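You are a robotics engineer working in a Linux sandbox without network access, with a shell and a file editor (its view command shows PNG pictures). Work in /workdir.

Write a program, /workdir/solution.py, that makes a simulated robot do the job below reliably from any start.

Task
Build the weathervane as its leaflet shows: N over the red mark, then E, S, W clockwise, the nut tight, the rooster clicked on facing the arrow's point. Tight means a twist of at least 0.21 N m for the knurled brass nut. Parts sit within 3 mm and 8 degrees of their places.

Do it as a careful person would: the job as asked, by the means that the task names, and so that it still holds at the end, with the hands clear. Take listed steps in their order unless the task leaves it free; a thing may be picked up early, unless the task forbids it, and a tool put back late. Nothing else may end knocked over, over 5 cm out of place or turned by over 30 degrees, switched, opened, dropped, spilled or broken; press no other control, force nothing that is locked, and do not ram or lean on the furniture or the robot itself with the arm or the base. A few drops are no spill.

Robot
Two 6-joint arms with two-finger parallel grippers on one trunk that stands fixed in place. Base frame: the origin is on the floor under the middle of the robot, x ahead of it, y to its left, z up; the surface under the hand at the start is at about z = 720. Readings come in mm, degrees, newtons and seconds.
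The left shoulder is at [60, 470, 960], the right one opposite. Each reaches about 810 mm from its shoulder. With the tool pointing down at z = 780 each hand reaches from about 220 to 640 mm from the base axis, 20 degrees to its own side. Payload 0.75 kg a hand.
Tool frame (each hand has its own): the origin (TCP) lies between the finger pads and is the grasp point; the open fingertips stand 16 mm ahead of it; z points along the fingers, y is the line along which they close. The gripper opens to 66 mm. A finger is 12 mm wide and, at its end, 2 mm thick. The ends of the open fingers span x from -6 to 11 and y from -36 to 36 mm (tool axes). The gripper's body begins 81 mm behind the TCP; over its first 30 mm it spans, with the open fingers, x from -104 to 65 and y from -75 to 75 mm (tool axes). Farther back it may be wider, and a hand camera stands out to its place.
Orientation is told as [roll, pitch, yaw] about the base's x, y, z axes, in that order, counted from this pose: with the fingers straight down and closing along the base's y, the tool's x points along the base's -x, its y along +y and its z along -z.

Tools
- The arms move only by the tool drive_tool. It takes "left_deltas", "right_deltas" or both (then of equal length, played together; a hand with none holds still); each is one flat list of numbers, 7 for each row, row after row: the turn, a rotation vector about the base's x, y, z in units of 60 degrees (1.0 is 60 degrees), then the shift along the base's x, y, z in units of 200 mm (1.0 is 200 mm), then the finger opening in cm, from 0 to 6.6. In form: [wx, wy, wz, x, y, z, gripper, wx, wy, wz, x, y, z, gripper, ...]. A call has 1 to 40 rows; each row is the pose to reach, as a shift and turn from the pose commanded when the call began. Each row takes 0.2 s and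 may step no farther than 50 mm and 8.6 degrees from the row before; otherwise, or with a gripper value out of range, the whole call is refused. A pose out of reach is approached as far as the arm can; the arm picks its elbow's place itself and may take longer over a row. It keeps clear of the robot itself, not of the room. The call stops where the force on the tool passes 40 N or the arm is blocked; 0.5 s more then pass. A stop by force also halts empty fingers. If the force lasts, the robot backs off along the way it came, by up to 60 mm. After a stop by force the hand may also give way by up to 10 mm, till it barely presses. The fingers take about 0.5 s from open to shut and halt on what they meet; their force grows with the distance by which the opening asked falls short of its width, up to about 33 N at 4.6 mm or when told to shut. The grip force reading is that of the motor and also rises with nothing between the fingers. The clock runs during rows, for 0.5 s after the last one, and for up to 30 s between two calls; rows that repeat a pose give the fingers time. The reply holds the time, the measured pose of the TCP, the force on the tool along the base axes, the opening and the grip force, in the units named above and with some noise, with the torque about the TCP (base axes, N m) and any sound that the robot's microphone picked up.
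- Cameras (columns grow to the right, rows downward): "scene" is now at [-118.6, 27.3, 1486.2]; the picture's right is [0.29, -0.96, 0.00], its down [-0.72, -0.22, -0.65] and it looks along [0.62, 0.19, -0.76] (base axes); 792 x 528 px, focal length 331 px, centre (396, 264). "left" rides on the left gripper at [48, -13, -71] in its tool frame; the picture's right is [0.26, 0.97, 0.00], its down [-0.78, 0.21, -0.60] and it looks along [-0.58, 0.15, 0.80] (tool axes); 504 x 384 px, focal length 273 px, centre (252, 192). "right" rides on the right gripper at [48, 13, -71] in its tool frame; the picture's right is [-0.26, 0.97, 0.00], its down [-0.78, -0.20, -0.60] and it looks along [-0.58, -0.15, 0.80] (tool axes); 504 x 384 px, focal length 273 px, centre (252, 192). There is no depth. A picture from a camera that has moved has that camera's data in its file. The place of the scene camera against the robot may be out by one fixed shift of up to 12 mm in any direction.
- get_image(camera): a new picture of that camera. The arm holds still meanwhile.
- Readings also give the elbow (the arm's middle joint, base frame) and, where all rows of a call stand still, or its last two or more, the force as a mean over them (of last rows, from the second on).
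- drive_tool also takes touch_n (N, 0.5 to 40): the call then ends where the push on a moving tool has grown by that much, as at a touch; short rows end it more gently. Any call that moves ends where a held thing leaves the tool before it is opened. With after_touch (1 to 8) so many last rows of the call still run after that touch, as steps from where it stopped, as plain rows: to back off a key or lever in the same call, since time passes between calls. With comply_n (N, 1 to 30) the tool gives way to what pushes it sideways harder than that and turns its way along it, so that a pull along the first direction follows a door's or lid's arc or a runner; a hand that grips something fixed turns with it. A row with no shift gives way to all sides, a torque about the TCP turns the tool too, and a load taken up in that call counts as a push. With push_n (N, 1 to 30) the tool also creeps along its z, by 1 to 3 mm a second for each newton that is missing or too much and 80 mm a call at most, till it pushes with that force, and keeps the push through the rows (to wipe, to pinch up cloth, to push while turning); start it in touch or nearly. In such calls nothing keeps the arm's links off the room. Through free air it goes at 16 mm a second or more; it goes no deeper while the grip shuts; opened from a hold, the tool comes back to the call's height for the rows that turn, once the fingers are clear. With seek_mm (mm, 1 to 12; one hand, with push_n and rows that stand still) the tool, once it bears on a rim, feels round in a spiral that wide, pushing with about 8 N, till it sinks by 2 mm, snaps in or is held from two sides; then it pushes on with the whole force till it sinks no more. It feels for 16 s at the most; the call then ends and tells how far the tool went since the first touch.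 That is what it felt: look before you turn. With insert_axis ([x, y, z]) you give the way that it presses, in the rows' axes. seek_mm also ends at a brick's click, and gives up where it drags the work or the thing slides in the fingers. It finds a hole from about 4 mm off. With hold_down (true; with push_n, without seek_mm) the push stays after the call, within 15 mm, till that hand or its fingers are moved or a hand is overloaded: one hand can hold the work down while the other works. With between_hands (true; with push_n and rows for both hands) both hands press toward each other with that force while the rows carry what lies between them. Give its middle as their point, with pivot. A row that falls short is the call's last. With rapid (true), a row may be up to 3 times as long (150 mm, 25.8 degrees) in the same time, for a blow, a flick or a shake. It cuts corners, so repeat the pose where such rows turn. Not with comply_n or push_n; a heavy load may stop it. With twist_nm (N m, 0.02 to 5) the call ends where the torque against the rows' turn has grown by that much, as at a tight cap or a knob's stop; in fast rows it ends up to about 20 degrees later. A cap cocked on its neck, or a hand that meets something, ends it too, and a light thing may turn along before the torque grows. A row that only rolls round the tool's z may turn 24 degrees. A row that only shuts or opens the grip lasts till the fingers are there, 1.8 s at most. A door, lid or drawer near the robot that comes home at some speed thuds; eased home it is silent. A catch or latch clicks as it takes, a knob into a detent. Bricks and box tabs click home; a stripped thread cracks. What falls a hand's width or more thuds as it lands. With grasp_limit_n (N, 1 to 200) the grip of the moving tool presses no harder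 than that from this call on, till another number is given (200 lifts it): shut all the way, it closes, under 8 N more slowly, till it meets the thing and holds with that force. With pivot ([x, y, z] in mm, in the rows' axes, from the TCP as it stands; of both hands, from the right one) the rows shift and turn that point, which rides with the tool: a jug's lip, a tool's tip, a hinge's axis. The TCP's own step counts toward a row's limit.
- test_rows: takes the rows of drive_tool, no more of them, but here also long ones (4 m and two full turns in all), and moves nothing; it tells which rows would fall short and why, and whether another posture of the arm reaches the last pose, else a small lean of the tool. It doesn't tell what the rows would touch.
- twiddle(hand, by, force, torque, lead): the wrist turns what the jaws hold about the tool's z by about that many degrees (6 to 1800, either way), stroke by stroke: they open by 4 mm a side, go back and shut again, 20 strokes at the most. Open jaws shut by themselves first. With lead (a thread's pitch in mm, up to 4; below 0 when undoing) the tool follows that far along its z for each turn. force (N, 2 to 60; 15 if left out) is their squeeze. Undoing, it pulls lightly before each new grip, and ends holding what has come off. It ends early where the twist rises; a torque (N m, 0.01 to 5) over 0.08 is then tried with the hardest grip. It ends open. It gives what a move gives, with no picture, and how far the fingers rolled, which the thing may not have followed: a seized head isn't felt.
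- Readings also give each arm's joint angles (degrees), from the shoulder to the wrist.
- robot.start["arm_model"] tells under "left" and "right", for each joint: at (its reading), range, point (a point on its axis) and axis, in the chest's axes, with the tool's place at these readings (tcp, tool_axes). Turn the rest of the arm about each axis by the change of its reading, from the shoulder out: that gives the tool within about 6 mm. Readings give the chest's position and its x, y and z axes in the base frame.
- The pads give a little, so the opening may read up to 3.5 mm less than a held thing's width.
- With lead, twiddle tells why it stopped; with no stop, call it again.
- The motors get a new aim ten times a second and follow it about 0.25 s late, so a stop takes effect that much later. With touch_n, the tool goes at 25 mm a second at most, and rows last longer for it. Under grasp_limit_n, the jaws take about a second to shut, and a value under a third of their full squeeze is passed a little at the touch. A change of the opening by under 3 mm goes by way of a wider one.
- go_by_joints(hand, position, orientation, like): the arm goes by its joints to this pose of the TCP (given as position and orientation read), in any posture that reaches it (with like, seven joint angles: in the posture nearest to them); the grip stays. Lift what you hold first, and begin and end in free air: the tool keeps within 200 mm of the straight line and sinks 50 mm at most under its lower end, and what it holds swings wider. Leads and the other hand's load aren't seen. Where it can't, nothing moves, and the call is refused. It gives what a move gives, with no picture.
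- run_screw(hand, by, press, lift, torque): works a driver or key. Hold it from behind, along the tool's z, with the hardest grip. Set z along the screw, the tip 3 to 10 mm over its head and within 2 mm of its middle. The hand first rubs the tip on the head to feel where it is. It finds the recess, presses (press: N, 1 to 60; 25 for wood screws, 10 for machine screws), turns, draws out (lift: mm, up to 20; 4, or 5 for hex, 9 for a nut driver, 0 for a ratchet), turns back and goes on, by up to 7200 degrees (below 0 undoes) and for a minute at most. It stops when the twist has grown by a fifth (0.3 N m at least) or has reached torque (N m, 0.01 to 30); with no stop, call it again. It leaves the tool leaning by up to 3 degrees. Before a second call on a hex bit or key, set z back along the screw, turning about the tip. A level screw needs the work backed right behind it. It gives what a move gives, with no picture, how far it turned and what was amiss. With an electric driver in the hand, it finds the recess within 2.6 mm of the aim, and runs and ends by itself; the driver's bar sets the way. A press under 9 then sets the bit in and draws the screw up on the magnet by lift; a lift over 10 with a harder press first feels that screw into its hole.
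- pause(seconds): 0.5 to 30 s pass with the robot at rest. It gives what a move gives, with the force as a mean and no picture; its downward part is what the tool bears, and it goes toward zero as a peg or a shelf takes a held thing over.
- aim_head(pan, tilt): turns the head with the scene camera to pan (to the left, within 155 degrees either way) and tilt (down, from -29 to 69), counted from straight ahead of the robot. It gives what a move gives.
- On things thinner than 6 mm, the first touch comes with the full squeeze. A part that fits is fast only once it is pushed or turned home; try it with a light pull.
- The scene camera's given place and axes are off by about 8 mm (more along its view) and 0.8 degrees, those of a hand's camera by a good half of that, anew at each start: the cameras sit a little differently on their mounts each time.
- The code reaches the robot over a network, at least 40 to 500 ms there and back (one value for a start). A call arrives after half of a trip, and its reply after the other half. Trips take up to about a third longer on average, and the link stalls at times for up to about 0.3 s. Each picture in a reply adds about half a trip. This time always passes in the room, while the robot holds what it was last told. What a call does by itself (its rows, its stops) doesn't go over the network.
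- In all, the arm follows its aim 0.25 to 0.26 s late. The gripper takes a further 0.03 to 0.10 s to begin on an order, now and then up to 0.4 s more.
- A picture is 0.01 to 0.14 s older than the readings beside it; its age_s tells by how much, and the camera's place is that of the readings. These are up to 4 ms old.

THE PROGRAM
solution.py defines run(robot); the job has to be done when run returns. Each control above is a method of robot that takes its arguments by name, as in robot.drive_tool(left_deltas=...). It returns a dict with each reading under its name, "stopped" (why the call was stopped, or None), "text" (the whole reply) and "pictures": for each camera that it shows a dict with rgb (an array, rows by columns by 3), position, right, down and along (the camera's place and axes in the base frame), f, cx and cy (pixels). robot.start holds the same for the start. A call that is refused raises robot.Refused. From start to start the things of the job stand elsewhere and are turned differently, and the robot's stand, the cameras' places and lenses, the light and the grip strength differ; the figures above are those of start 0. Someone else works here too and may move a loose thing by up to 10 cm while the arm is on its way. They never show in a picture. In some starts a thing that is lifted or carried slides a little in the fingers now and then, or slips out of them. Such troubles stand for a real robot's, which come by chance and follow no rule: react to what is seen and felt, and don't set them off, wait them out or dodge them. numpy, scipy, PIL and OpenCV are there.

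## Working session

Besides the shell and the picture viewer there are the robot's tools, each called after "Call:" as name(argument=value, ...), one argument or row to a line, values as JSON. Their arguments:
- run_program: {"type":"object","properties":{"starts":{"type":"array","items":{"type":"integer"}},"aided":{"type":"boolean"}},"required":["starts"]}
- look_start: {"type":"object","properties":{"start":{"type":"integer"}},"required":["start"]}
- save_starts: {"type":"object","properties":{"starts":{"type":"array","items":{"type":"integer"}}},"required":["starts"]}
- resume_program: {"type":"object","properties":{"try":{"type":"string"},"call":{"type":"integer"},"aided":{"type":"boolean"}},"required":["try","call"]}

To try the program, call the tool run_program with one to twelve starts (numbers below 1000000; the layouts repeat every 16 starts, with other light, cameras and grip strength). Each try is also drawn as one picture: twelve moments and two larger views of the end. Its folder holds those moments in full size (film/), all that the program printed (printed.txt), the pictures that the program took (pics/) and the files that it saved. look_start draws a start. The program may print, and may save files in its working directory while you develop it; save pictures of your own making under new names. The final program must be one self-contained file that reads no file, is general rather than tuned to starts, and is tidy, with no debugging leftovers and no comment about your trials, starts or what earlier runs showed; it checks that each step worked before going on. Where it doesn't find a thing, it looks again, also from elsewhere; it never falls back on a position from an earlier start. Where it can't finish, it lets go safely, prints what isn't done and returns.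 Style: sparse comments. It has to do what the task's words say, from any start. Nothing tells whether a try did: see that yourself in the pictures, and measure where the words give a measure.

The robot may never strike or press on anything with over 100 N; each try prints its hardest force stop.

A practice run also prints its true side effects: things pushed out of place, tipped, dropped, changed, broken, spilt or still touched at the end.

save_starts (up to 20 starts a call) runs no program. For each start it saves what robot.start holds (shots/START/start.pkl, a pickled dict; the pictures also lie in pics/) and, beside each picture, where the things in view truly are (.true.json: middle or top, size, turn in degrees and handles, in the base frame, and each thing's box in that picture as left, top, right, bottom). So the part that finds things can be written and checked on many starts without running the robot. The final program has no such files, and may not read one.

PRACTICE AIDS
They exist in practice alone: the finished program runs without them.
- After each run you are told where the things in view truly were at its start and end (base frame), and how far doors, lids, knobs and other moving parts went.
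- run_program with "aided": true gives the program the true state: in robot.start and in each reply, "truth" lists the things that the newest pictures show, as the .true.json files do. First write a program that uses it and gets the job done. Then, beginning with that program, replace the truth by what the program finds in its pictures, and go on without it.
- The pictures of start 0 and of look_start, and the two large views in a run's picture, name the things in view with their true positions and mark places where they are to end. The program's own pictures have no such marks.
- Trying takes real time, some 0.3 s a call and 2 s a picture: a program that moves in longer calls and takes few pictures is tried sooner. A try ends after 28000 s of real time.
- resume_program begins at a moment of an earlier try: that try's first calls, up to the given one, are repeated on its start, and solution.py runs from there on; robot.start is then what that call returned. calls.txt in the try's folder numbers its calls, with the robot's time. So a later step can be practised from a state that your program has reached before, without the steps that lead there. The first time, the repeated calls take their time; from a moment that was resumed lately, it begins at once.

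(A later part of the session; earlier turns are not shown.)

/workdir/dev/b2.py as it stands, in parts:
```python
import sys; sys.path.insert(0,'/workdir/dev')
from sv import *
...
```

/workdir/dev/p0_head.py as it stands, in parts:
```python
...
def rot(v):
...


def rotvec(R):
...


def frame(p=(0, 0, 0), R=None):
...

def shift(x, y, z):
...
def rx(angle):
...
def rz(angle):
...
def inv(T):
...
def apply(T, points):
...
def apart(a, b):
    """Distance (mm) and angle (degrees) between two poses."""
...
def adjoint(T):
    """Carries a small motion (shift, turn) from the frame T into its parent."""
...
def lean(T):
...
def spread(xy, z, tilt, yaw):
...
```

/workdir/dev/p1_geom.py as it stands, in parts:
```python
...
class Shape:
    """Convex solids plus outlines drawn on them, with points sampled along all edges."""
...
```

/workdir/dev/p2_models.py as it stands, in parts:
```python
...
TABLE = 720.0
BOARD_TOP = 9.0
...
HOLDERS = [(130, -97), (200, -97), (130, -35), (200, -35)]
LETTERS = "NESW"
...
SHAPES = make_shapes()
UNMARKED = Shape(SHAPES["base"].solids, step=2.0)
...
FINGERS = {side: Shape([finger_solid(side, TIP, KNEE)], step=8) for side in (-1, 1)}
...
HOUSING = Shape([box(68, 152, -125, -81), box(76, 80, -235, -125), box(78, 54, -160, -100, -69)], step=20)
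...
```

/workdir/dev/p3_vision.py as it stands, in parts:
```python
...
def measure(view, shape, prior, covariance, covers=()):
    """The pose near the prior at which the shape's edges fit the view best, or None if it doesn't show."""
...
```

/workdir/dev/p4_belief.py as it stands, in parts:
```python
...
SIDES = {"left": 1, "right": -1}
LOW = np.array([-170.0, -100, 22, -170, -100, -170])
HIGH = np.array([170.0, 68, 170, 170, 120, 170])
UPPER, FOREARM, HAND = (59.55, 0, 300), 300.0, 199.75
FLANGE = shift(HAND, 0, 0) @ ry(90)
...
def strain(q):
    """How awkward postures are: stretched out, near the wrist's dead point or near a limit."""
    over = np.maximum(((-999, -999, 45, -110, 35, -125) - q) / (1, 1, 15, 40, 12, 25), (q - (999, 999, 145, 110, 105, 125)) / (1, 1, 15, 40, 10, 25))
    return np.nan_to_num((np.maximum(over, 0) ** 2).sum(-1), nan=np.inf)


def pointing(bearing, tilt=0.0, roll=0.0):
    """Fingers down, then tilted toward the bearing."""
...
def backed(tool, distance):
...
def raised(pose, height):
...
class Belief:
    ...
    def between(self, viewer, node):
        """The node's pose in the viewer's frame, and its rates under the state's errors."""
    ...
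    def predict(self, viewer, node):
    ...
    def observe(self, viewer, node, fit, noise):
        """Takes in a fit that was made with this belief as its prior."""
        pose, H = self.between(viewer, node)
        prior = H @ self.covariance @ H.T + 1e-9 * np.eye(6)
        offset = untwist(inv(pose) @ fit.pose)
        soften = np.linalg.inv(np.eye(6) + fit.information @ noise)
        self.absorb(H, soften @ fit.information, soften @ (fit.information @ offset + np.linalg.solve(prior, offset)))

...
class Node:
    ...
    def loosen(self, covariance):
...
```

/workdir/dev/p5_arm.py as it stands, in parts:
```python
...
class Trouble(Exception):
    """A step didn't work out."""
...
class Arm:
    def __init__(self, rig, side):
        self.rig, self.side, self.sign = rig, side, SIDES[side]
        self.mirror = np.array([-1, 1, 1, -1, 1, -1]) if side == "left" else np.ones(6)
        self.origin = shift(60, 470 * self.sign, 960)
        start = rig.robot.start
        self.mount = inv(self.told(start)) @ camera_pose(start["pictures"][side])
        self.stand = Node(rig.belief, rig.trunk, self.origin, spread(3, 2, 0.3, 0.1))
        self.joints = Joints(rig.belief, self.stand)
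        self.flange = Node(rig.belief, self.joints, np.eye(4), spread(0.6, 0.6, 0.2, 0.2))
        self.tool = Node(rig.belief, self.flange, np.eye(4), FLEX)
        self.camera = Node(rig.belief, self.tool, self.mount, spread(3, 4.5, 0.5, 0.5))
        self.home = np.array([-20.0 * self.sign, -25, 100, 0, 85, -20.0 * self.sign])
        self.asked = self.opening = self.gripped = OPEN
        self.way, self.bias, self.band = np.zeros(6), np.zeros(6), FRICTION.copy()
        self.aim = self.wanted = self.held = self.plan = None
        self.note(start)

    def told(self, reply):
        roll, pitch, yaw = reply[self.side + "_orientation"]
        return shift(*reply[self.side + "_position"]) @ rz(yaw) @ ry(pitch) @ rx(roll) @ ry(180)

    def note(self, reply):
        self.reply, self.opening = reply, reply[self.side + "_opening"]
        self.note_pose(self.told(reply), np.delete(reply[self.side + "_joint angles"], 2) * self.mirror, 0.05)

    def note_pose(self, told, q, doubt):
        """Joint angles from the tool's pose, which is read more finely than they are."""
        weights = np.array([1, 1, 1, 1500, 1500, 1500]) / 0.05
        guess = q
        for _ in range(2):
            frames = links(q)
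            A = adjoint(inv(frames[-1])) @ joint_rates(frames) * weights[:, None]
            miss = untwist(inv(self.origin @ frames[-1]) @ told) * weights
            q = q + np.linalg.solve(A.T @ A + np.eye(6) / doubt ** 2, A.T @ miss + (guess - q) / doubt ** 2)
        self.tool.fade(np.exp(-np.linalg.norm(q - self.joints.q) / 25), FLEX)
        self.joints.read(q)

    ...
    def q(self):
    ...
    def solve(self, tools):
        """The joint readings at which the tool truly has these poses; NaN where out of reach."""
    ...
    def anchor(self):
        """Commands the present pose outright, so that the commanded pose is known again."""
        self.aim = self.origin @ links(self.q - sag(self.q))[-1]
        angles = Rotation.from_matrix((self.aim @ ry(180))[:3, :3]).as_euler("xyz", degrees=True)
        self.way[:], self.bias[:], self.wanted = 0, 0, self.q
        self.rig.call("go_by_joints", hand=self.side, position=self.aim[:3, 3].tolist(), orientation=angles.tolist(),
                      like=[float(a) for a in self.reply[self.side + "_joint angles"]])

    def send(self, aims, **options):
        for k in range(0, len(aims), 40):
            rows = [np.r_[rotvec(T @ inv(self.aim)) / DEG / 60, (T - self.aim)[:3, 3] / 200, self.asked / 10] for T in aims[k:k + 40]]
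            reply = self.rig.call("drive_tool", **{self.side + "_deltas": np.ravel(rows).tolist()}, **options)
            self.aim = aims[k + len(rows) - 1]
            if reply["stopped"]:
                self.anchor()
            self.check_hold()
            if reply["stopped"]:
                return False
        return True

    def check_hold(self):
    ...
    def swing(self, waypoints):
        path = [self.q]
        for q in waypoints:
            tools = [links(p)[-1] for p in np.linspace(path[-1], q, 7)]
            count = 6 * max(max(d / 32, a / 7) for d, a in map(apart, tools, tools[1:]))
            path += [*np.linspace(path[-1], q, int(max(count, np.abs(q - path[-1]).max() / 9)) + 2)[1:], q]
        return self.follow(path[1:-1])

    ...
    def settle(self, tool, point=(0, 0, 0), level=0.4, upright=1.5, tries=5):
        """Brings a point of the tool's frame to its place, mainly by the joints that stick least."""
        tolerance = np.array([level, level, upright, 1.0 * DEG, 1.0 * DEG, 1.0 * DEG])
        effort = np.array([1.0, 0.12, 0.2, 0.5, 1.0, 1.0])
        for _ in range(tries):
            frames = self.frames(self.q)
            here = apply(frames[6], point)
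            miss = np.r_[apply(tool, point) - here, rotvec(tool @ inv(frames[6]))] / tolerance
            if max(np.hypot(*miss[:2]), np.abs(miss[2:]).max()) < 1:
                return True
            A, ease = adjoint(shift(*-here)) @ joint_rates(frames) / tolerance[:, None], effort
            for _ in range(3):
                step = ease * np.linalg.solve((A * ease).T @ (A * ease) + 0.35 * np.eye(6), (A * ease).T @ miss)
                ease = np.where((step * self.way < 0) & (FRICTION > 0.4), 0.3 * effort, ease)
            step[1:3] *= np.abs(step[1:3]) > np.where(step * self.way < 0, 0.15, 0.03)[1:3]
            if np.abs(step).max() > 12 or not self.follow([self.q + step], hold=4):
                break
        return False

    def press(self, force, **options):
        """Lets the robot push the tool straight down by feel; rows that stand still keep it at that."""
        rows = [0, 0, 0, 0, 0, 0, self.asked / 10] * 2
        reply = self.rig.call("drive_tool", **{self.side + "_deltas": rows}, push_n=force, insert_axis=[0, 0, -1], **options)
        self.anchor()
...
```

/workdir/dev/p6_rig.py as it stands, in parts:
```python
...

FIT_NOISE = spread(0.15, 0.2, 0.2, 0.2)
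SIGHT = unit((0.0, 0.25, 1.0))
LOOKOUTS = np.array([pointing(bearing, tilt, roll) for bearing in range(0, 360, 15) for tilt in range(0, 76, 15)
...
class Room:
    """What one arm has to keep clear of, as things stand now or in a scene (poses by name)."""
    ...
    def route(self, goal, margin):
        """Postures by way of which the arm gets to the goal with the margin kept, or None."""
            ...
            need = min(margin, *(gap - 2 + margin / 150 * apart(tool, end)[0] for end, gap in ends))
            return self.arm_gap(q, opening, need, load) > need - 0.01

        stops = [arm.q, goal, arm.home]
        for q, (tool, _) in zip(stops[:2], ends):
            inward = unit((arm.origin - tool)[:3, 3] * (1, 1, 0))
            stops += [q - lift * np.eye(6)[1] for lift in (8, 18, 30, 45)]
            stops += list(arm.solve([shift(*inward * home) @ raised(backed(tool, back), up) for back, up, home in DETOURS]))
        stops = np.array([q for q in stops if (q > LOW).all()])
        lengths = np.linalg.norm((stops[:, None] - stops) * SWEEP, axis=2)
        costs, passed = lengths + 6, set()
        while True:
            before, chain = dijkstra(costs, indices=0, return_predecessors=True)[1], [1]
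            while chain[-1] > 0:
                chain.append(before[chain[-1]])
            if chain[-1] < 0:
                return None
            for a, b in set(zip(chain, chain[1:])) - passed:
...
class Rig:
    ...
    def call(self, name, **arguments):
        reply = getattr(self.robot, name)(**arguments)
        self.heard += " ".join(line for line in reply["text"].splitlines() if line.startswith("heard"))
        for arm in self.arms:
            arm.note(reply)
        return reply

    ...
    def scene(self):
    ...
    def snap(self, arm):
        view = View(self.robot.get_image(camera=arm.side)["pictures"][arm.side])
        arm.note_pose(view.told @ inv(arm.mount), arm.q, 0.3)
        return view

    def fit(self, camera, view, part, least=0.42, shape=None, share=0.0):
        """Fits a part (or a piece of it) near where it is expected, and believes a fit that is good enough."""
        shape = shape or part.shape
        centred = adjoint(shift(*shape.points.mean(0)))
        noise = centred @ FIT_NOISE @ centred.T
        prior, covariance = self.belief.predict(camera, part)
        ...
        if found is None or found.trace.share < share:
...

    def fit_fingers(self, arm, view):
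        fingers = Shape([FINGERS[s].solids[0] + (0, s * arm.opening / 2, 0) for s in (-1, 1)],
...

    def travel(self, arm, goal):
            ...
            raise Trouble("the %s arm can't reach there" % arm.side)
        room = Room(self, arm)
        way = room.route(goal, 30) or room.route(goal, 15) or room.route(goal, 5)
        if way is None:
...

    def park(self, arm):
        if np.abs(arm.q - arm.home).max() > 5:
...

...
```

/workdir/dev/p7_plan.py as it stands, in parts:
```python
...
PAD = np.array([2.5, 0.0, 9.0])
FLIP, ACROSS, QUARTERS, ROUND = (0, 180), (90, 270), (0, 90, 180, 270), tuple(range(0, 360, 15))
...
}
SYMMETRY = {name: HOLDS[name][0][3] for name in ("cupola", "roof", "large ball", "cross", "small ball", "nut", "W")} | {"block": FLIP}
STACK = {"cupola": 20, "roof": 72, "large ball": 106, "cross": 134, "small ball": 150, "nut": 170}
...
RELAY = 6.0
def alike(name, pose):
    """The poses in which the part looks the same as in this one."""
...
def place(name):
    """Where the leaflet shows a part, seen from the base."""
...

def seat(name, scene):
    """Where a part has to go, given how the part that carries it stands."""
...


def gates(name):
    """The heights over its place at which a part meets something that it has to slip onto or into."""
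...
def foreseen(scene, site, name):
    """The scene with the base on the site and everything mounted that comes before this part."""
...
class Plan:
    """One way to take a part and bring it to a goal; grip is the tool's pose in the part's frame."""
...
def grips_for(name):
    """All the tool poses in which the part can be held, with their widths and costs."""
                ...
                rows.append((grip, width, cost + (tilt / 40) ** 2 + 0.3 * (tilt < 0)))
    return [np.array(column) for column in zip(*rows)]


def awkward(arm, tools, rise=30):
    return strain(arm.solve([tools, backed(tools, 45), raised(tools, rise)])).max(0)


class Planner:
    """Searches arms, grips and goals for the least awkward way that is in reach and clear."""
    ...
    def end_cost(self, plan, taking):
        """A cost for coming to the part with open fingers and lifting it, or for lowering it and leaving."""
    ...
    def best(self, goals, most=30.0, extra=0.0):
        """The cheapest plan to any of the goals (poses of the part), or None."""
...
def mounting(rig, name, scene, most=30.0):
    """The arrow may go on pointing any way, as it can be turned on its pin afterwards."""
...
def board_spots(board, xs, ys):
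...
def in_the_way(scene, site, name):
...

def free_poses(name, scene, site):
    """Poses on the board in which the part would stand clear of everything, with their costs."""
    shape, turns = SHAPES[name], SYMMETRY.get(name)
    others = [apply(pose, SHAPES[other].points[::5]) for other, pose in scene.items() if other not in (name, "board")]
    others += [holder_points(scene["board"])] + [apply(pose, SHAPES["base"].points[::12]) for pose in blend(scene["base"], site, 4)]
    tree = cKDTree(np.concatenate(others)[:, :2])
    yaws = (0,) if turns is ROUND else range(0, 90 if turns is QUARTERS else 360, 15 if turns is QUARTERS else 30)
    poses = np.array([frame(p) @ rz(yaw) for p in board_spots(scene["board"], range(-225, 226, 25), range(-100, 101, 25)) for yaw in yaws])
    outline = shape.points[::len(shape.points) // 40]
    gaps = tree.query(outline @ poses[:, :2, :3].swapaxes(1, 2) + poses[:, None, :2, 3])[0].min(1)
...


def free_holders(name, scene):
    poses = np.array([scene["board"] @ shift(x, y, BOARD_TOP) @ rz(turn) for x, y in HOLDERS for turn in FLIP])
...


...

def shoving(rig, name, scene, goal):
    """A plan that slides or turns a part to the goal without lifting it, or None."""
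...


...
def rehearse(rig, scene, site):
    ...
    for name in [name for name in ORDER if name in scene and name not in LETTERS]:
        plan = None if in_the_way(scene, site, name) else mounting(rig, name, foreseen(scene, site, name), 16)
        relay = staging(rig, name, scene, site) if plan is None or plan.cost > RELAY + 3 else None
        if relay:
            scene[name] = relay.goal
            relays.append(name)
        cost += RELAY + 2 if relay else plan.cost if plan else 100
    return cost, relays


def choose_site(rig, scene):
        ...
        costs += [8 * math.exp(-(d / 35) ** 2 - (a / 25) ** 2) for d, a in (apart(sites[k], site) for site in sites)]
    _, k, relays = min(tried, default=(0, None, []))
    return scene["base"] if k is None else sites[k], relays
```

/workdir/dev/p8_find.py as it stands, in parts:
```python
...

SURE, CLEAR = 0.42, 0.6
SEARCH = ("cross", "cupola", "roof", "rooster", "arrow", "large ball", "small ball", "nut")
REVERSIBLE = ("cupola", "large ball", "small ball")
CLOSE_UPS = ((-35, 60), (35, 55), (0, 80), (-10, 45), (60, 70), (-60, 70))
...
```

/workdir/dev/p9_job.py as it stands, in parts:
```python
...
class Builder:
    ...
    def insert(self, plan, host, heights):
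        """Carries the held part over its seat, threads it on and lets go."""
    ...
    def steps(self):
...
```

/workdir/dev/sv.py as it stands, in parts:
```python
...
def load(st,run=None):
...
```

```bash
cd /workdir; grep -vE "cands|read|  see|thread|lifted|!!|pressed" runs/019_start6/trace.txt | head -42 | sed -E 's/ [LR]\.[A-Za-z]+:-//g' | cut -c1-190; grep "cands nut" runs/019_start6/trace.txt | head -8 | cut -c1-170
```

```text
[33 91s 173r]  board 12 err [ 0.  0. -1.] yaw -0 lean 0/0 (484.0 131.4 729.0 y-88.0 l0.1) base true [488.0, 133.0, 832.0] yaw -88.0 tilt 0 z [729.0, 934.0]
[43 123s 237r]  found block L.blo:77 L.blo:86 L.blo:87 L.blo:79 L.blo:87 R.blo:80 R.blo:82 -
[43 123s 237r]  stock  ['cupola', 'roof', 'large ball', 'small ball', 'nut', 'cross', 'N', 'E', 'S', 'W', 'arrow', 'rooster']
[48 165s 387r]  found cross L.cro:70 L.cro:72 R.cro:72 R.cro:71 L.cro:60 L.cro:69 L.cro:75 L.cro:69 err [-0.  1. -0.] yaw -0 lean 0/0
[48 165s 421r]  found cupola L.cup:97 L.cup:89 R.cup:76 R.cup:78 R.cup:77 err [1. 1. 0.] yaw -0 lean 1/0
[52 200s 508r]  found roof R.roo:73 R.roo:69 R.roo:68 L.roo:82 L.roo:83 L.roo:81 L.roo:78 err [ 2.  1. -1.] yaw -0 lean 6/7
[52 200s 588r]  found rooster L.roo:67 R.roo:73 R.roo:56 err [-0.  0.  0.] yaw 0 lean 0/0
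[57 244s 882r]  found arrow R.arr:73 R.arr:74 R.arr:78 R.arr:80 err [-0. -1.  0.] yaw -0 lean 0/0
[62 287s 950r]  found large ball R.lar:82 R.lar:79 L.lar:80 L.lar:79 err [-1.  1.  0.] yaw 0 lean 1/0
[62 287s 965r]  found small ball R.sma:80 L.sma:86 L.sma:83 L.sma:82 err [0. 0. 0.] yaw 0 lean 1/0
[76 402s 1314r]  found nut L.nut:69 L.nut:68 err [ 98. 250.   2.] yaw 0 lean 14/53
[83 446s 1369r]  letters [('N', 'err [-1.  0. -1.] yaw -0 lean 0/0'), ('E', 'err [-0.  1. -1.] yaw -0 lean 1/0'), ('S', 'err [-0.  0. -1.] yaw -0 lean 0/0'), ('W', 'err [-1.  0. -0.] yaw -0 
[83 446s 1369r] == step 1 cpu 327
[89 491s 2028r] took base L50 w8 x0(1.9) open 7.7 L.bas:73 err [-0.2 -0.1  0.7]
[90 493s 2035r] MOVED small ball true [350.0, 177.0, 739.0] yaw -117.0 tilt 0 z [729.0, 749.0] from [378.0, 180.0, 739.0]
[90 493s 2035r] MOVED nut true [270.0, -72.0, 733.0] yaw -88.0 tilt 90 z [715.0, 751.0] from [279.0, -72.0, 732.0]
[96 501s 2052r] shoved L.bas:69 (421.6 127.4 728.5 y-87.8 l0.3) goal (420.6 128.4 728.6 y-88.0 l0.2) base true [419.0, 129.0, 831.0] yaw -88.0 tilt 0 z [729.0, 934.0]
[96 501s 2052r] == step 2 cpu 723
[102 520s 2073r] took cupola L50 w56 x0(1.2) open 55.3 L.cup:76 err [-0.4  0.6  0. ]
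[131 574s 2160r] mounted cupola [0.8 0.4 0.5] T(1 -0 20 y91 l0)
[131 574s 2160r] == step 3 cpu 731
[140 598s 2186r] took roof L35 w22 x0(0.2) open 21.1 L.roo:76 err [-1.  -0.5 -0.6]
[169 649s 2263r] mounted roof [ 1.  -0.1  0.5] T(0 0 72 y1 l0)
[169 649s 2263r] == step 4 cpu 740
[175 673s 2291r] took large ball L25 w36 x0(0.1) open 32.0 L.lar:82 L.N:77 err [-0.6 -1.   1.8]
[196 705s 2342r] mounted large ball [ 0.4 -0.1  0.7] T(0 0 106 y53 l0)
[196 705s 2342r] == step 5 cpu 752
[208 733s 2369r] took cross L0 w24 x0(-0.4) open 22.8 L.cro:70 err [-0.8  0.8  1.9]
[231 768s 2422r] mounted cross [ 0.6 -1.1  4. ] T(1 -0 134 y-90 l0)
[231 768s 2422r] == step 6 cpu 758
[231 768s 2427r] RAISE no way to bring the small ball within reach 
[231 768s 2427r] TROUBLE None  [None, None]
[234 784s 2442r]  base (421.8 126.8 728.5 y-87.5 l0.1) (417.3 131.8 728.5 y-72.1 l0.1) base true [420.0, 129.0, 831.0] yaw -88.0 tilt 0 z [729.0, 934.0]
[263 871s 2527r]  stock R.bas:77 L.bas:80 L.bas:70 R.bas:72 sma:5/136 nut:0/0 N:53/1325 E:58/1407 S:38/1724 W:51/1161 arr:67/1872 roo:63/1756 ['small ball', 'S']
[263 871s 2545r]  found small ball L.sma:83 L.sma:74 R.sma:70 err [-0.  1. -0.] yaw 0 lean 0/0
[269 896s 2568r]  letters [('S', 'err [-1.  1.  0.] yaw -1 lean 1/0')]
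[276 916s 2588r] took small ball L35 w27 x0(1.4) open 23.9 L.sma:81 err [-1.  -0.7  0.2]
[303 957s 2649r] mounted small ball [0.4 0.3 1.6] T(1 -0 150 y-39 l0)
[303 957s 2649r] == step 7 cpu 803
[303 957s 2658r] RAISE no way to bring the nut within reach 
[303 957s 2658r] TROUBLE None  [None, None]
[306 974s 2671r]  base (421.6 127.4 728.5 y-87.5 l0.1) (635.5 -265.2 728.5 y-94.9 l0.1) base true [420.0, 129.0, 831.0] yaw -88.0 tilt 0 z [729.0, 934.0]
[62 287s 973r]   cands nut  24 [(47, -50, -40, 8, 1), (39, 197, -150, 4, 7), (36, -204, 178, 0, 0)]
[62 287s 1010r]   cands nut tumbled 24 [(35, -50, -38, 5, 26), (34, -51, -39, 6, 16), (32, 83, -153, 13, 99)]
[66 329s 1060r]   cands nut  26 [(50, -50, -40, 9, 1), (39, 197, -150, 4, 7), (37, -204, 178, 0, 0)]
[66 329s 1122r]   cands nut tumbled 26 [(32, -50, -34, 7, 45), (32, 83, -153, 13, 99), (20, -266, 156, 7, 61)]
[71 361s 1169r]   cands nut  28 [(50, -50, -40, 9, 1), (42, 198, -150, 5, 7), (39, 82, -159, 0, 0)]
[71 361s 1224r]   cands nut tumbled 28 [(32, -50, -34, 7, 45), (20, -266, 156, 7, 61), (18, -216, 157, 9, 73)]
[76 402s 1278r]   cands nut  30 [(52, -51, -40, 9, 0), (42, 198, -150, 5, 7), (37, -204, 178, 0, 0)]
[76 402s 1313r]   cands nut tumbled 30 [(55, -48, -41, 7, 14), (20, -266, 156, 7, 61), (19, -212, 170, 7, 70)]
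```

```bash
cd /workdir; ls runs/019_start6 runs/019_start6/film | head -50; cat runs/019_start6/printed.txt | head -12 | cut -c1-200
```

```text
runs/019_start6:
calls.txt
ck_1.pkl
ck_2.pkl
ck_3.pkl
ck_4.pkl
ck_5.pkl
ck_6.pkl
ck_7.pkl
film
film.png
log.pkl
pics
printed.txt
solution.py
trace.txt

runs/019_start6/film:
00_0s.png
01_27s.png
02_63s.png
03_105s.png
04_197s.png
05_354s.png
06_513s.png
07_634s.png
08_784s.png
09_1026s.png
10_1284s.png
11_1516s.png
[90 493s 2035r] MOVED small ball true [350.0, 177.0, 739.0] yaw -117.0 tilt 0 z [729.0, 749.0] from [378.0, 180.0, 739.0]
[90 493s 2035r] MOVED nut true [270.0, -72.0, 733.0] yaw -88.0 tilt 90 z [715.0, 751.0] from [279.0, -72.0, 732.0]
Setback: no way to bring the small ball within reach
Setback: no way to bring the nut within reach
Setback: the nut is nowhere to be seen
Setback: no way to bring the nut within reach
Setback: no way to bring the nut within reach
Setback: no way to bring the nut within reach
Gave up: no way to bring the nut within reach
473 calls ["the nut isn't on", "the nut isn't tight", "the N isn't in its slot", "the E isn't in its slot", "the S isn't in its slot", "the W isn't in its slot", "the arrow isn't on", "the rooster isn
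```

```bash
cd /workdir; cp -r dev dev019; cat > /tmp/ed.py <<'E'
def sub(f,*pairs):
    p='/workdir/dev/'+f; s=open(p).read()
    for a,b in zip(pairs[::2],pairs[1::2]):
        assert s.count(a)==1,(f,s.count(a),a[:70])
        s=s.replace(a,b)
    open(p,'w').write(s)
def cut(f,a,b,new):
    """replace from the start of a up to (not including) b; b=None: to the end"""
    p='/workdir/dev/'+f; s=open(p).read(); assert s.count(a)==1,(f,s.count(a),a)
    i=s.index(a); j=len(s) if b is None else s.index(b,i+1); open(p,'w').write(s[:i]+new+s[j:])
E
cp /tmp/ed.py dev/ed.py; cat > /tmp/e1.py <<'E'
import sys; sys.path.insert(0,'/workdir/dev')
from ed import *
sub('p4_belief.py',
'''LOW = np.array([-170.0, -100, 22, -170, -100, -170])
HIGH = np.array([170.0, 68, 170, 170, 120, 170])
''','''LOW = np.array([-173.0, -100, 28, -173, -100, -173])
HIGH = np.array([173.0, 70, 140, 173, 123, 173])
RESERVE = np.array([3, 2, 4, 3, 3, 3])
''',
'''    over = np.maximum(((-999, -999, 45, -110, 35, -125) - q) / (1, 1, 15, 40, 12, 25), (q - (999, 999, 145, 110, 105, 125)) / (1, 1, 15, 40, 10, 25))
    return np.nan_to_num((np.maximum(over, 0) ** 2).sum(-1), nan=np.inf)
''','''    under = ((-999, -999, 45, -110, 35, -125) - q) / (1, 1, 13, 40, 12, 25)
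    over = (q - (999, 999, 128, 110, 105, 125)) / (1, 1, 12, 40, 10, 25)
    allowed = ((q > LOW + RESERVE) & (q < HIGH - RESERVE)).all(-1)
    return np.where(allowed, (np.maximum(np.maximum(under, over), 0) ** 2).sum(-1), np.inf)
''',
'''        """Takes in a fit that was made with this belief as its prior."""
        pose, H = self.between(viewer, node)
        prior = H @ self.covariance @ H.T + 1e-9 * np.eye(6)
''','''        """Takes in a fit that was made with this belief, widened by the noise, as its prior."""
        pose, H = self.between(viewer, node)
        prior = H @ self.covariance @ H.T + noise
''')
sub('p5_arm.py',
'self.mount = inv(self.told(start)) @','self.mount = inv(self.reading(start)) @',
'spread(0.6, 0.6, 0.2, 0.2))','spread(1, 1, 0.25, 0.25))',
'''        self.aim = self.wanted = self.held = self.plan = None
''','''        self.aim = self.wanted = self.held = self.plan = self.stopped = None
        self.overlap, self.difference = 0.05 * np.eye(6), np.zeros((6, 2))
''',
'    def told(self, reply):','    def reading(self, reply):',
'''        self.reply, self.opening = reply, reply[self.side + "_opening"]
        self.note_pose(self.told(reply), np.delete(reply[self.side + "_joint angles"], 2) * self.mirror, 0.05)
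''','''        self.reply, self.opening = reply, reply[self.side + "_opening"]
        read = self.reading(reply)
        way, turn = (np.c_[np.eye(3), read[:3, :3]] @ np.linalg.solve(self.overlap, self.difference)).T
        told = frame(read[:3, 3] + way, rot(turn) @ read[:3, :3])
        self.note_pose(told, np.delete(reply[self.side + "_joint angles"], 2) * self.mirror, 0.05)

    def note_picture(self, view):
        """Takes the pose from a picture's data, and learns how the readings differ from that."""
        told, read = view.told @ inv(self.mount), self.reading(self.reply)
        rates = np.c_[np.eye(3), read[:3, :3]]
        self.overlap += rates.T @ rates
        self.difference += rates.T @ np.c_[(told - read)[:3, 3], rotvec(told @ inv(read))]
        self.note_pose(told, self.q, 0.3)
''',
'''        self.rig.call("go_by_joints", hand=self.side, position=self.aim[:3, 3].tolist(), orientation=angles.tolist(),
                      like=[float(a) for a in self.reply[self.side + "_joint angles"]])
''','''        try:
            self.rig.call("go_by_joints", hand=self.side, position=self.aim[:3, 3].tolist(), orientation=angles.tolist(),
                          like=[float(a) for a in self.reply[self.side + "_joint angles"]])
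        except Trouble:
            self.aim = self.reading(self.reply)
''',
'''            self.aim = aims[k + len(rows) - 1]
            if reply["stopped"]:
                self.anchor()
            self.check_hold()
            if reply["stopped"]:
                return False
''','''            self.aim, self.stopped = aims[k + len(rows) - 1], reply["stopped"]
            short = self.stopped or "out of reach" in reply["text"]
            if short:
                self.anchor()
            self.check_hold()
            if short:
                return False
''',
'''            count = 6 * max(max(d / 32, a / 7) for d, a in map(apart, tools, tools[1:]))
''','''            count = 6 * max(max(d / 32, a / 7) for d, a in map(apart, tools, tools[1:]))
            count = max(count, abs(q[2] - path[-1][2]) / 2.5 * (min(q[2], path[-1][2]) < 42))
''',
'''            for _ in range(3):
                step = ease * np.linalg.solve((A * ease).T @ (A * ease) + 0.35 * np.eye(6), (A * ease).T @ miss)
''','''            damping = 0.35 / max(1, abs(miss[2]) / 2) ** 2 * np.eye(6)
            for _ in range(3):
                step = ease * np.linalg.solve((A * ease).T @ (A * ease) + damping, (A * ease).T @ miss)
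''',
'''            if np.abs(step).max() > 12 or''','''            self.way[1:3] *= np.where(step[1:3], 1, 0.6)
            if np.abs(step).max() > 12 or''')
sub('p6_rig.py',
'FIT_NOISE = spread(0.15, 0.2, 0.2, 0.2)\n','''SURE, CLEAR = 0.42, 0.6
FIT_NOISE, ROUGH_NOISE = spread(0.15, 0.2, 0.2, 0.2), spread(0.8, 0.8, 0.6, 1.5)
''',
'''        stops = np.array([q for q in stops if (q > LOW).all()])
''','''        stops = np.array(stops[:2] + [q for q in stops[2:] if strain(q) < np.inf])
''',
'''        reply = getattr(self.robot, name)(**arguments)
''','''        try:
            reply = getattr(self.robot, name)(**arguments)
        except self.robot.Refused as refusal:
            raise Trouble("%s was refused: %s" % (name, refusal)) from None
''',
'''        arm.note_pose(view.told @ inv(arm.mount), arm.q, 0.3)
''','''        arm.note_picture(view)
''')
cut('p6_rig.py','    def fit(self, camera','    def fit_fingers','''    def fit(self, camera, view, part, least=SURE, share=0.0, doubt=None, shape=None, noise=FIT_NOISE, but=()):
        """Fits a part (or a shape in its frame) near where it is expected, and believes a good enough fit.

        If it fits much better when the doubt is added, it has shifted by that much.
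        """
        shape = shape or part.shape
        centred = adjoint(shift(*shape.points.mean(0)))
        noise = centred @ noise @ centred.T
        prior, covariance = self.belief.predict(camera, part)
        covers = self.covers(camera.pose(), part, *but)
        found = measure(view, shape, prior, covariance + noise, covers)
        if found is None or found.trace.share < share:
            return None
        if doubt is not None and found.score < 0.8:
            far = measure(view, shape, prior, covariance + noise + doubt, covers)
            if far and far.score > max(found.score + 0.07, 0.5) and far.trace.length > 0.7 * found.trace.length:
                part.loosen(doubt)
                found = far
        if found.score > least:
            self.belief.observe(camera, part, found, noise)
        return found

    def stack(self):
        """The names of the parts that are on the base and can hardly move against it."""
        return tuple(name for name in STACK if self.parts[name].built and name != "nut")

    def fit_vane(self, camera, view, least=0.48, doubt=None):
        """Fits the base together with its stack, which is hard to mistake even from far off."""
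        return self.fit(camera, view, self.parts["base"], least, 0.3, doubt, assembly(self.stack()), ROUGH_NOISE,
                        [self.parts[name] for name in self.stack()])

''')
cut('p6_rig.py','        room = Room(self, arm)\n        way = room.route(goal, 30)','    def park','''        for _ in range(3):
            room = Room(self, arm)
            way = room.route(goal, 30) or room.route(goal, 15) or room.route(goal, 5)
            if way is None:
                raise Trouble("the %s arm has no clear way" % arm.side)
            if arm.swing(way):
                return
            if arm.stopped:
                break
        raise Trouble("the %s arm was stopped on its way" % arm.side)

''')
E
python3 /tmp/e1.py; python3 - <<'E'
import pickle
L=pickle.load(open('/workdir/runs/019_start5/log.pkl','rb'))
m=L[0][2]['arm_model']['right']
print([j['range'] for j in m['joints']] if 'joints' in m else m)
E
sed -n '151,200p' runs/019_start5/trace.txt | sed -E 's/ [LR]\.[A-Za-z]+:-//g' | cut -c1-200 | grep -vE "cands|!!"
```

```text
{'at': [34.45, 14.66, 0.0, 85.18, -0.01, 80.9, 34.33], 'range': [[-175.0, 175.0], [-104.0, 70.0], [0.0, 0.0], [2.0, 178.0], [-175.0, 175.0], [-105.0, 126.0], [-175.0, 175.0]], 'point': [[60.0, -470.0, -48.1], [60.0, -470.0, 0.0], [60.0, -470.0, 0.0], [170.1, -394.5, 275.2], [332.6, -283.0, 241.0], [413.8, -227.2, 223.9], [412.7, -228.0, 119.2]], 'axis': [[0.0, 0.0, 1.0], [-0.5657, 0.8246, 0.0], [0.0, 0.0, 0.0], [-0.5657, 0.8246, 0.0], [0.8125, 0.5574, -0.1708], [-0.5657, 0.8246, -0.0001], [-0.0105, -0.0074, -0.9999]], 'slides': [False, False, False, False, False, False, False], 'tcp': [411.8, -228.7, 24.2], 'tool_axes': [[-1.0, -0.0012, 0.0098], [-0.0013, 1.0, -0.0073], [-0.0097, -0.0074, -0.9999]]}
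[522 1253s 2765r] == step 13 cpu 374
[528 1271s 2794r] took arrow R25 w18 x0(0.6) open 16.1 R.arr:73 err [ 1.  -0.9  0.5]
[530 1273s 2802r]  lifted R.arr:75 in hand [ 1.3  0.3  1.6 -1.1 -0.1  5.3] 15.9
[532 1279s 2816r]   see (0.5 0.5 224.2 y0.0 l0.3) R.bas:62 R.arr:68 R.rod:14 (-2.1 1.2 224.4 y0.3 l2.0) T(-3 -1 223 y0 l1)
[535 1286s 2834r]   see (-0.9 0.5 223.8 y0.3 l2.1) L.bas:78 L.arr:88 L.rod:83 R.bas:16 R.arr:69 R.rod:15 (-3.9 1.5 223.6 y0.3 l2.6) T(-3 -1 222 y0 l1)
[539 1290s 2845r]   see (0.2 0.2 214.8 y-0.1 l0.1) L.bas:77 L.arr:88 L.rod:74 R.bas:57 R.arr:67 R.rod:18 (-1.9 1.0 215.2 y0.1 l0.8) T(-1 -1 214 y0 l2)
[543 1301s 2872r]   pressed (4,) {'seek_mm': 3} moved [  2.2  -1.6 -16.9]
[544 1303s 2875r]  thread True [1.1 2.  0.5 0.2 0.1 0. ] [-15.6, -19.2, -1.1] T(0 1 188 y0 l3)
[549 1307s 2887r]   see (0.9 2.2 191.3 y0.1 l0.3) L.bas:77 L.arr:86 R.bas:21 R.arr:65 (-1.3 3.0 188.3 y0.1 l3.4) T(0 1 188 y0 l4)
[549 1307s 2887r] RAISE the arrow doesn't sit right 
[549 1307s 2887r] TROUBLE None  [None, None]
[553 1320s 2903r]  base (361.6 12.3 729.2 y-76.2 l0.3) (361.6 12.3 729.2 y-76.2 l0.3) base true [363.0, 11.0, 831.0] yaw -76.0 tilt 0 z [729.0, 934.0]
[580 1388s 2997r]  stock R.bas:77 N:59/351 E:64/1040 S:44/621 W:58/1241 roo:59/2519 ['arrow']
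[584 1416s 3077r]  found arrow R.arr:88 R.arr:59 L.arr:60 L.arr:66 err [-1. -2.  0.] yaw 0 lean 4/4
[584 1416s 3077r] mounted arrow [1.1 0.2 3.5] T(0 1 188 y0 l4)
[584 1416s 3077r] == step 14 cpu 432
[590 1452s 3108r] took rooster R20 w6 x0(-0.3) open 5.7 R.roo:67 err [-0.5  0.   0. ]
[592 1454s 3114r]  lifted R.roo:60 in hand [ 2.3 -0.2  0.3 -0.1  0.   0.4] 5.7
[594 1460s 3123r]   see (-1.7 -0.5 54.3 y-0.2 l0.2) R.arr:77 R.roo:59 (-2.5 1.8 53.6 y-0.3 l0.7) T(2 5 54 y0 l3)
[597 1466s 3136r]   see (-1.4 1.1 53.9 y-0.3 l0.5) L.arr:78 L.roo:74 R.arr:75 R.roo:57 (-3.3 2.1 54.0 y-0.3 l0.9) T(2 5 54 y0 l3)
[603 1474s 3148r]   see (-1.2 0.4 42.3 y-0.2 l0.3) L.arr:79 L.roo:72 R.arr:81 R.roo:57 (-3.0 1.3 42.4 y-0.2 l0.2) T(2 3 43 y0 l3)
[610 1491s 3178r]   pressed (4,) {'seek_mm': 3} moved [ -1.2  -5.3 -10.7]
[611 1492s 3181r]  thread True [ 1.6  0.5  0.1  0.4  0.1 -0.2] [-14.3, -18.2, -4.5] T(3 2 23 y2 l3)
[616 1496s 3193r]   see (0.9 -0.8 23.1 y-0.1 l0.3) L.arr:80 L.roo:71 R.arr:75 R.roo:62 (0.3 0.1 23.2 y0.4 l0.9) T(4 1 23 y2 l4)
[616 1496s 3193r] mounted rooster [1.7 0.2 1. ] T(5 1 211 y0 l4)
[616 1496s 3193r] == step 15 cpu 439
[627 1528s 3241r] review [('cupola', array([1.1, 0.7, 0.7]), 'T(0 1 20 y1 l0)'), ('roof', array([0.3, 0. , 0.7]), 'T(0 0 72 y-89 l0)'), ('large ball', array([0.8, 0. , 0.5]), 'T(0 0 106 y-83 l0)'), ('
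[627 1528s 3241r] == step 16 cpu 449
[627 1528s 3241r] TROUBLE None L.nut:62 L.nut:53 R.nut:58 R.nut:56 nut:43/374 L.sma:86 R.sma:62 sma:44/181 L.cro:64 L.cro:52 R.cro:61 cro:56/2320 [None, None]
```

```bash
cd /workdir; cat > /tmp/e2.py <<'E'
import sys; sys.path.insert(0,'/workdir/dev')
from ed import *
sub('p7_plan.py',
'''SYMMETRY = {name''','''# for parts that lie flat: the height and width at which the fingertips take them, and half their thickness
FLAT_HOLDS = {"arrow": (8, 17.7, 8.85), "rooster": (11, 15.7, 7.85)} | dict.fromkeys(LETTERS, (15.5, 27.8, 2.35))
TUMBLES = {"cupola": (90,), "roof": (129, 180), "large ball": (50, 90), "small ball": (50, 90), "cross": (180,),
           "nut": (50, 90, 180)} | dict.fromkeys(FLAT_HOLDS, (90, -90))
SYMMETRY = {name''',
'''def seat(name, scene):''','''@cache
def assembly(names):
    """The base with these parts in their places, as one shape."""
    solids = [apply(place(name), solid) for name in names for solid in SHAPES[name].solids]
    return Shape(UNMARKED.solids + solids, step=2.0) if names else SHAPES["base"]


def attitudes(name, tilts, step):
    """Poses in which the part rests on the plane z = 0, tipped over by each of the tilts and turned in steps."""
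    shape, turns, poses = SHAPES[name], SYMMETRY.get(name), []
    for tilt in tilts:
        middle, corners = apply(rx(tilt), shape.middle), apply(rx(tilt), shape.corners)
        rest = shift(*-middle[:2] * bool(tilt), -corners[:, 2].min()) @ rx(tilt)
        poses += [rz(yaw) @ rest for yaw in np.arange(0, turns[1] if turns and tilt % 180 == 0 else 360, step)]
    return poses


def seat(name, scene):''',
'''    return [np.array(column) for column in zip(*rows)]
''','''    for turn, tilt in product(ACROSS if name in FLAT_HOLDS else (), [*range(-90, -44, 5), *range(45, 91, 5)]):
        z, width, half = FLAT_HOLDS[name]
        grip = shift(0, 0, z) @ rz(turn) @ pointing(0, tilt) @ shift(*-PAD)
        side = np.sign(grip[1, 2])
        beyond = (side * apply(grip, FINGERS[1].corners)[:, 1]).max() - half + 1.3
        rows.append((shift(0, -side * max(beyond, 0), 0) @ grip, width, 9 + ((90 - abs(tilt)) / 30) ** 2))
    return [np.array(column) for column in zip(*rows)]
''',
'''    return strain(arm.solve([tools, backed(tools, 45), raised(tools, rise)])).max(0)
''','''    lowest = (tools[..., 2, :3] @ HOUSING.solids[0][1].T).min(-1) + tools[..., 2, 3]
    return np.where(lowest > TABLE, strain(arm.solve([tools, backed(tools, 45), raised(tools, rise)])).max(0), np.inf)
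''',
'''def free_poses(name, scene, site):
    """Poses on the board in which the part would stand clear of everything, with their costs."""
    shape, turns = SHAPES[name], SYMMETRY.get(name)
''','''def free_poses(name, scene, site, tilts=(0,)):
    """Poses on the board in which the part would rest clear of everything, with their costs."""
    shape, rests = SHAPES[name], attitudes(name, tilts, 15 if SYMMETRY.get(name) is QUARTERS and not any(tilts) else 30)
''',
'''    yaws = (0,) if turns is ROUND else range(0, 90 if turns is QUARTERS else 360, 15 if turns is QUARTERS else 30)
    poses = np.array([frame(p) @ rz(yaw) for p in board_spots(scene["board"], range(-225, 226, 25), range(-100, 101, 25)) for yaw in yaws])
''','''    poses = np.array([frame(p) @ rest for p in board_spots(scene["board"], range(-225, 226, 25), range(-100, 101, 25)) for rest in rests])
''',
'''        plan = None if in_the_way(scene, site, name) else mounting(rig, name, foreseen(scene, site, name), 16)
        relay = staging(rig, name, scene, site) if plan is None or plan.cost > RELAY + 3 else None
''','''        blocking = in_the_way(scene, site, name)
        plan = None if blocking else mounting(rig, name, foreseen(scene, site, name), 16)
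        relay = staging(rig, name, scene, site) if plan is None or plan.cost > RELAY + 3 or lean(scene[name]) > 25 else None
''',
'''if plan else 100
''','''if plan else 2000 if blocking else 100
''',
'''    _, k, relays = min(tried, default=(0, None, []))
    return scene["base"] if k is None else sites[k], relays''','''    cost, k, relays = min(tried, default=(np.inf, None, []))
    return (sites[k], relays) if cost < 2000 else (scene["base"], [])''')
cut('p7_plan.py','def free_holders','def shoving','''def holder_poses(board):
    return np.array([board @ shift(x, y, BOARD_TOP) @ rz(turn) for x, y in HOLDERS for turn in FLIP])


def resting_places(name, scene, site, lying):
    """Where the part can be put upright (a letter: in a free holder), or also lying, with the costs."""
    tilts = [0] * (name not in LETTERS) + [tilt for tilt in TUMBLES[name] if lying and tilt not in (50, 180)]
    poses, costs = free_poses(name, scene, site, tilts) if tilts else (np.zeros((0, 4, 4)), np.zeros(0))
    holders = [pose for pose in holder_poses(scene["board"])
               if name in LETTERS and all(apart(pose, scene[other])[0] > 20 for other in scene if other != name)]
    return np.r_[poses, np.reshape(holders, (-1, 4, 4))], np.r_[costs + 8 * (poses[:, 2, 2] < 0.9), np.zeros(len(holders))]


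def putting_down(rig, arm, scene):
    """A plan that puts down what the hand holds, or None."""
    name, grip = arm.held.name, inv(arm.held.local)
    poses, costs = resting_places(name, scene, scene["base"], False)
    poses, planner = alike(name, poses[:, None]).reshape(-1, 4, 4), Planner(rig, name, scene)
    costs = np.repeat(costs, len(SYMMETRY.get(name, (0,)))) + awkward(arm, poses @ grip)
    plans = [Plan(arm, grip, arm.plan.width, poses[k]) for k in np.argsort(costs)[:200:1 + len(costs) // 500] if costs[k] < np.inf]
    return next((plan for plan in plans if planner.end_cost(plan, False) < np.inf), None)


def staging(rig, name, scene, site):
    """A plan that sets the part down on a spot from which it can be mounted on the site, or None."""
    lying, planner = lean(scene[name]) > 25, Planner(rig, name, scene)
    poses, costs = resting_places(name, scene, site, lying)
    grips, _, prices = (column[::5 if SYMMETRY.get(name) is ROUND else 2] for column in grips_for(name))
    first, second = [], []
    for arm in rig.arms:
        there = np.reshape([prices + awkward(arm, pose @ grips) for pose in poses], (-1, len(grips)))
        leaving = awkward(arm, alike(name, scene[name])[:, None] @ grips).min(0)
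        arriving = awkward(arm, alike(name, site @ place(name))[:, None] @ grips, gates(name)[0] + 20).min(0)
        first.append((there + leaving).min(1))
        second.append((there + arriving).min(1))
    costs += np.min(first, 0) + 1.5 * np.min(second, 0)
    for _ in range(14 if len(poses) else 0):
        if costs.min() < np.inf:
            pose = poses[costs.argmin()]
            plan = planner.best(alike(name, pose), 16 + 20 * lying)
            if plan and mounting(rig, name, {**foreseen(scene, site, name), name: pose}, 30 if lying or name in LETTERS else RELAY):
                return plan
            similar = (poses[:, :3, :3] * pose[:3, :3]).sum((1, 2)) > 2.6
            costs += 4 * similar * (np.linalg.norm(poses[:, :2, 3] - pose[:2, 3], axis=1) < 40)
    return None


''')
E
python3 /tmp/e2.py; cat dev/t1.py; cat dev/d2.py
```

```text
from t4 import *
import dl
_r=dl.rehearse
def reh(rig,scene,site):
    t=time.time(); c=_r(rig,scene,site); LOG.append('%s/%d:%.0f%s %.0fs'%((inv(scene['board'])@site)[:2,3].round().astype(int),wrap(heading(site)-heading(scene['base'])),c[0],c[1] or '',time.time()-t)); return c
dl.rehearse=reh
for st in eval(sys.argv[1]):
    rig=offline(st); sc=rig.scene(); out=[]; t0=time.time(); LOG=[]
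    site,relays=choose_site(rig,sc); t1=time.time(); b=sc['board']
    out.append('site %s turn %s d=%s'%((inv(b)@site)[:2,3].round(),round(wrap(heading(site)-heading(sc['base']))),[round(np.hypot(site[0,3]-60,site[1,3]-470*s)) for s in (1,-1)]))
    for name in relays:
        p=staging(rig,name,sc,site); out.append('RELAY %s %s'%(name,p and (ds(p),(inv(b)@p.goal)[:2,3].round())))
        if p: sc[name]=p.goal
    p=shoving(rig,"base",sc,site); out.append('drag %s |'%(ds(p)))
    for name in ORDER:
        p=mounting(rig,name,foreseen(sc,site,name))
        out.append('%s %s'%(name[:3],ds(p).replace(' x0','').replace(' x-0','')))
    print(st,'%.0fs'%(t1-t0),LOG,'\n    ',' '.join(out),flush=True)
import os; os.environ['OMP_NUM_THREADS']=os.environ['OPENBLAS_NUM_THREADS']='1'
from sv import *
globals().update({k:v for k,v in G.items() if k[0]!='_'}); np.set_printoptions(precision=2); cv2.setNumThreads(1)
def loadcal(st):
    rig,f,T,sc=load(st); restore(Rec(rig.robot),'/tmp/cal/ck_%d.pkl'%st,rig); f.refresh(f.shots)
    C=f.base.pose()@inv(T['base']); return rig,f,{k:C@T[k] for k in T}
if __name__=='__main__':
  for st in map(int,sys.argv[1:]):
    rig,f,T=loadcal(st); out=[]; t=time.time(); dump={}
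    for name in ['cross','cupola','roof','N','E','S','W','rooster','arrow','large ball','small ball','nut']:
        p=rig.parts[name]; sym=SYMMETRY.get(name); period=90 if sym is QUARTERS else 360; step=min(15,700/p.shape.radius)
        att=[np.eye(4)] if sym is ROUND else [rz(y) for y in np.arange(0,period,step)]
        if name in LETTERS: poses=np.array([f.board.pose()@shift(x,y,BOARD_TOP)@rz(t) for x,y in HOLDERS for t in FLIP]); poses,v=climb(name,poses,f.shots,((2,1),(1,.7)))
        else: poses,v=f.candidates(p,f.shots,f.spots(),att)
        J=np.array([f.judge(p,P,f.shots) for P in poses])
        mid=lambda P:P[...,:3,:3]@p.shape.middle+P[...,:3,3]
        d=np.linalg.norm(mid(poses)-mid(T[name]),axis=1); a=np.array([np.degrees(np.arccos(min(1,P[:3,2]@T[name][:3,2]))) if sym is ROUND else min(apart(P,Q)[1] for Q in alike(name,T[name])) for P in poses])
        good=(d<7)&(a<20 if sym is not ROUND else True); k=np.where(good,v,-1).argmax(); dump[name]=poses,v,J,good,T[name]
        out.append('%s %d/%d %d/%d%s |'%(name[:4],100*v[good].max(initial=0),100*v[~good].max(initial=0),100*J[good].max(initial=0),100*J[~good].max(initial=0),'(%.0f %.0f)'%(d[k],a[k]) if d[k]>3.5 or a[k]>4 else ''))
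        p.set(None,poses[k] if good.any() else T[name],spread(1,1,1,1)); f.refresh(f.shots)
    print(st,'%.0fs'%(time.time()-t),*out,flush=True); pickle.dump(dump,open('/tmp/cal/d%d.pkl'%st,'wb'))
```

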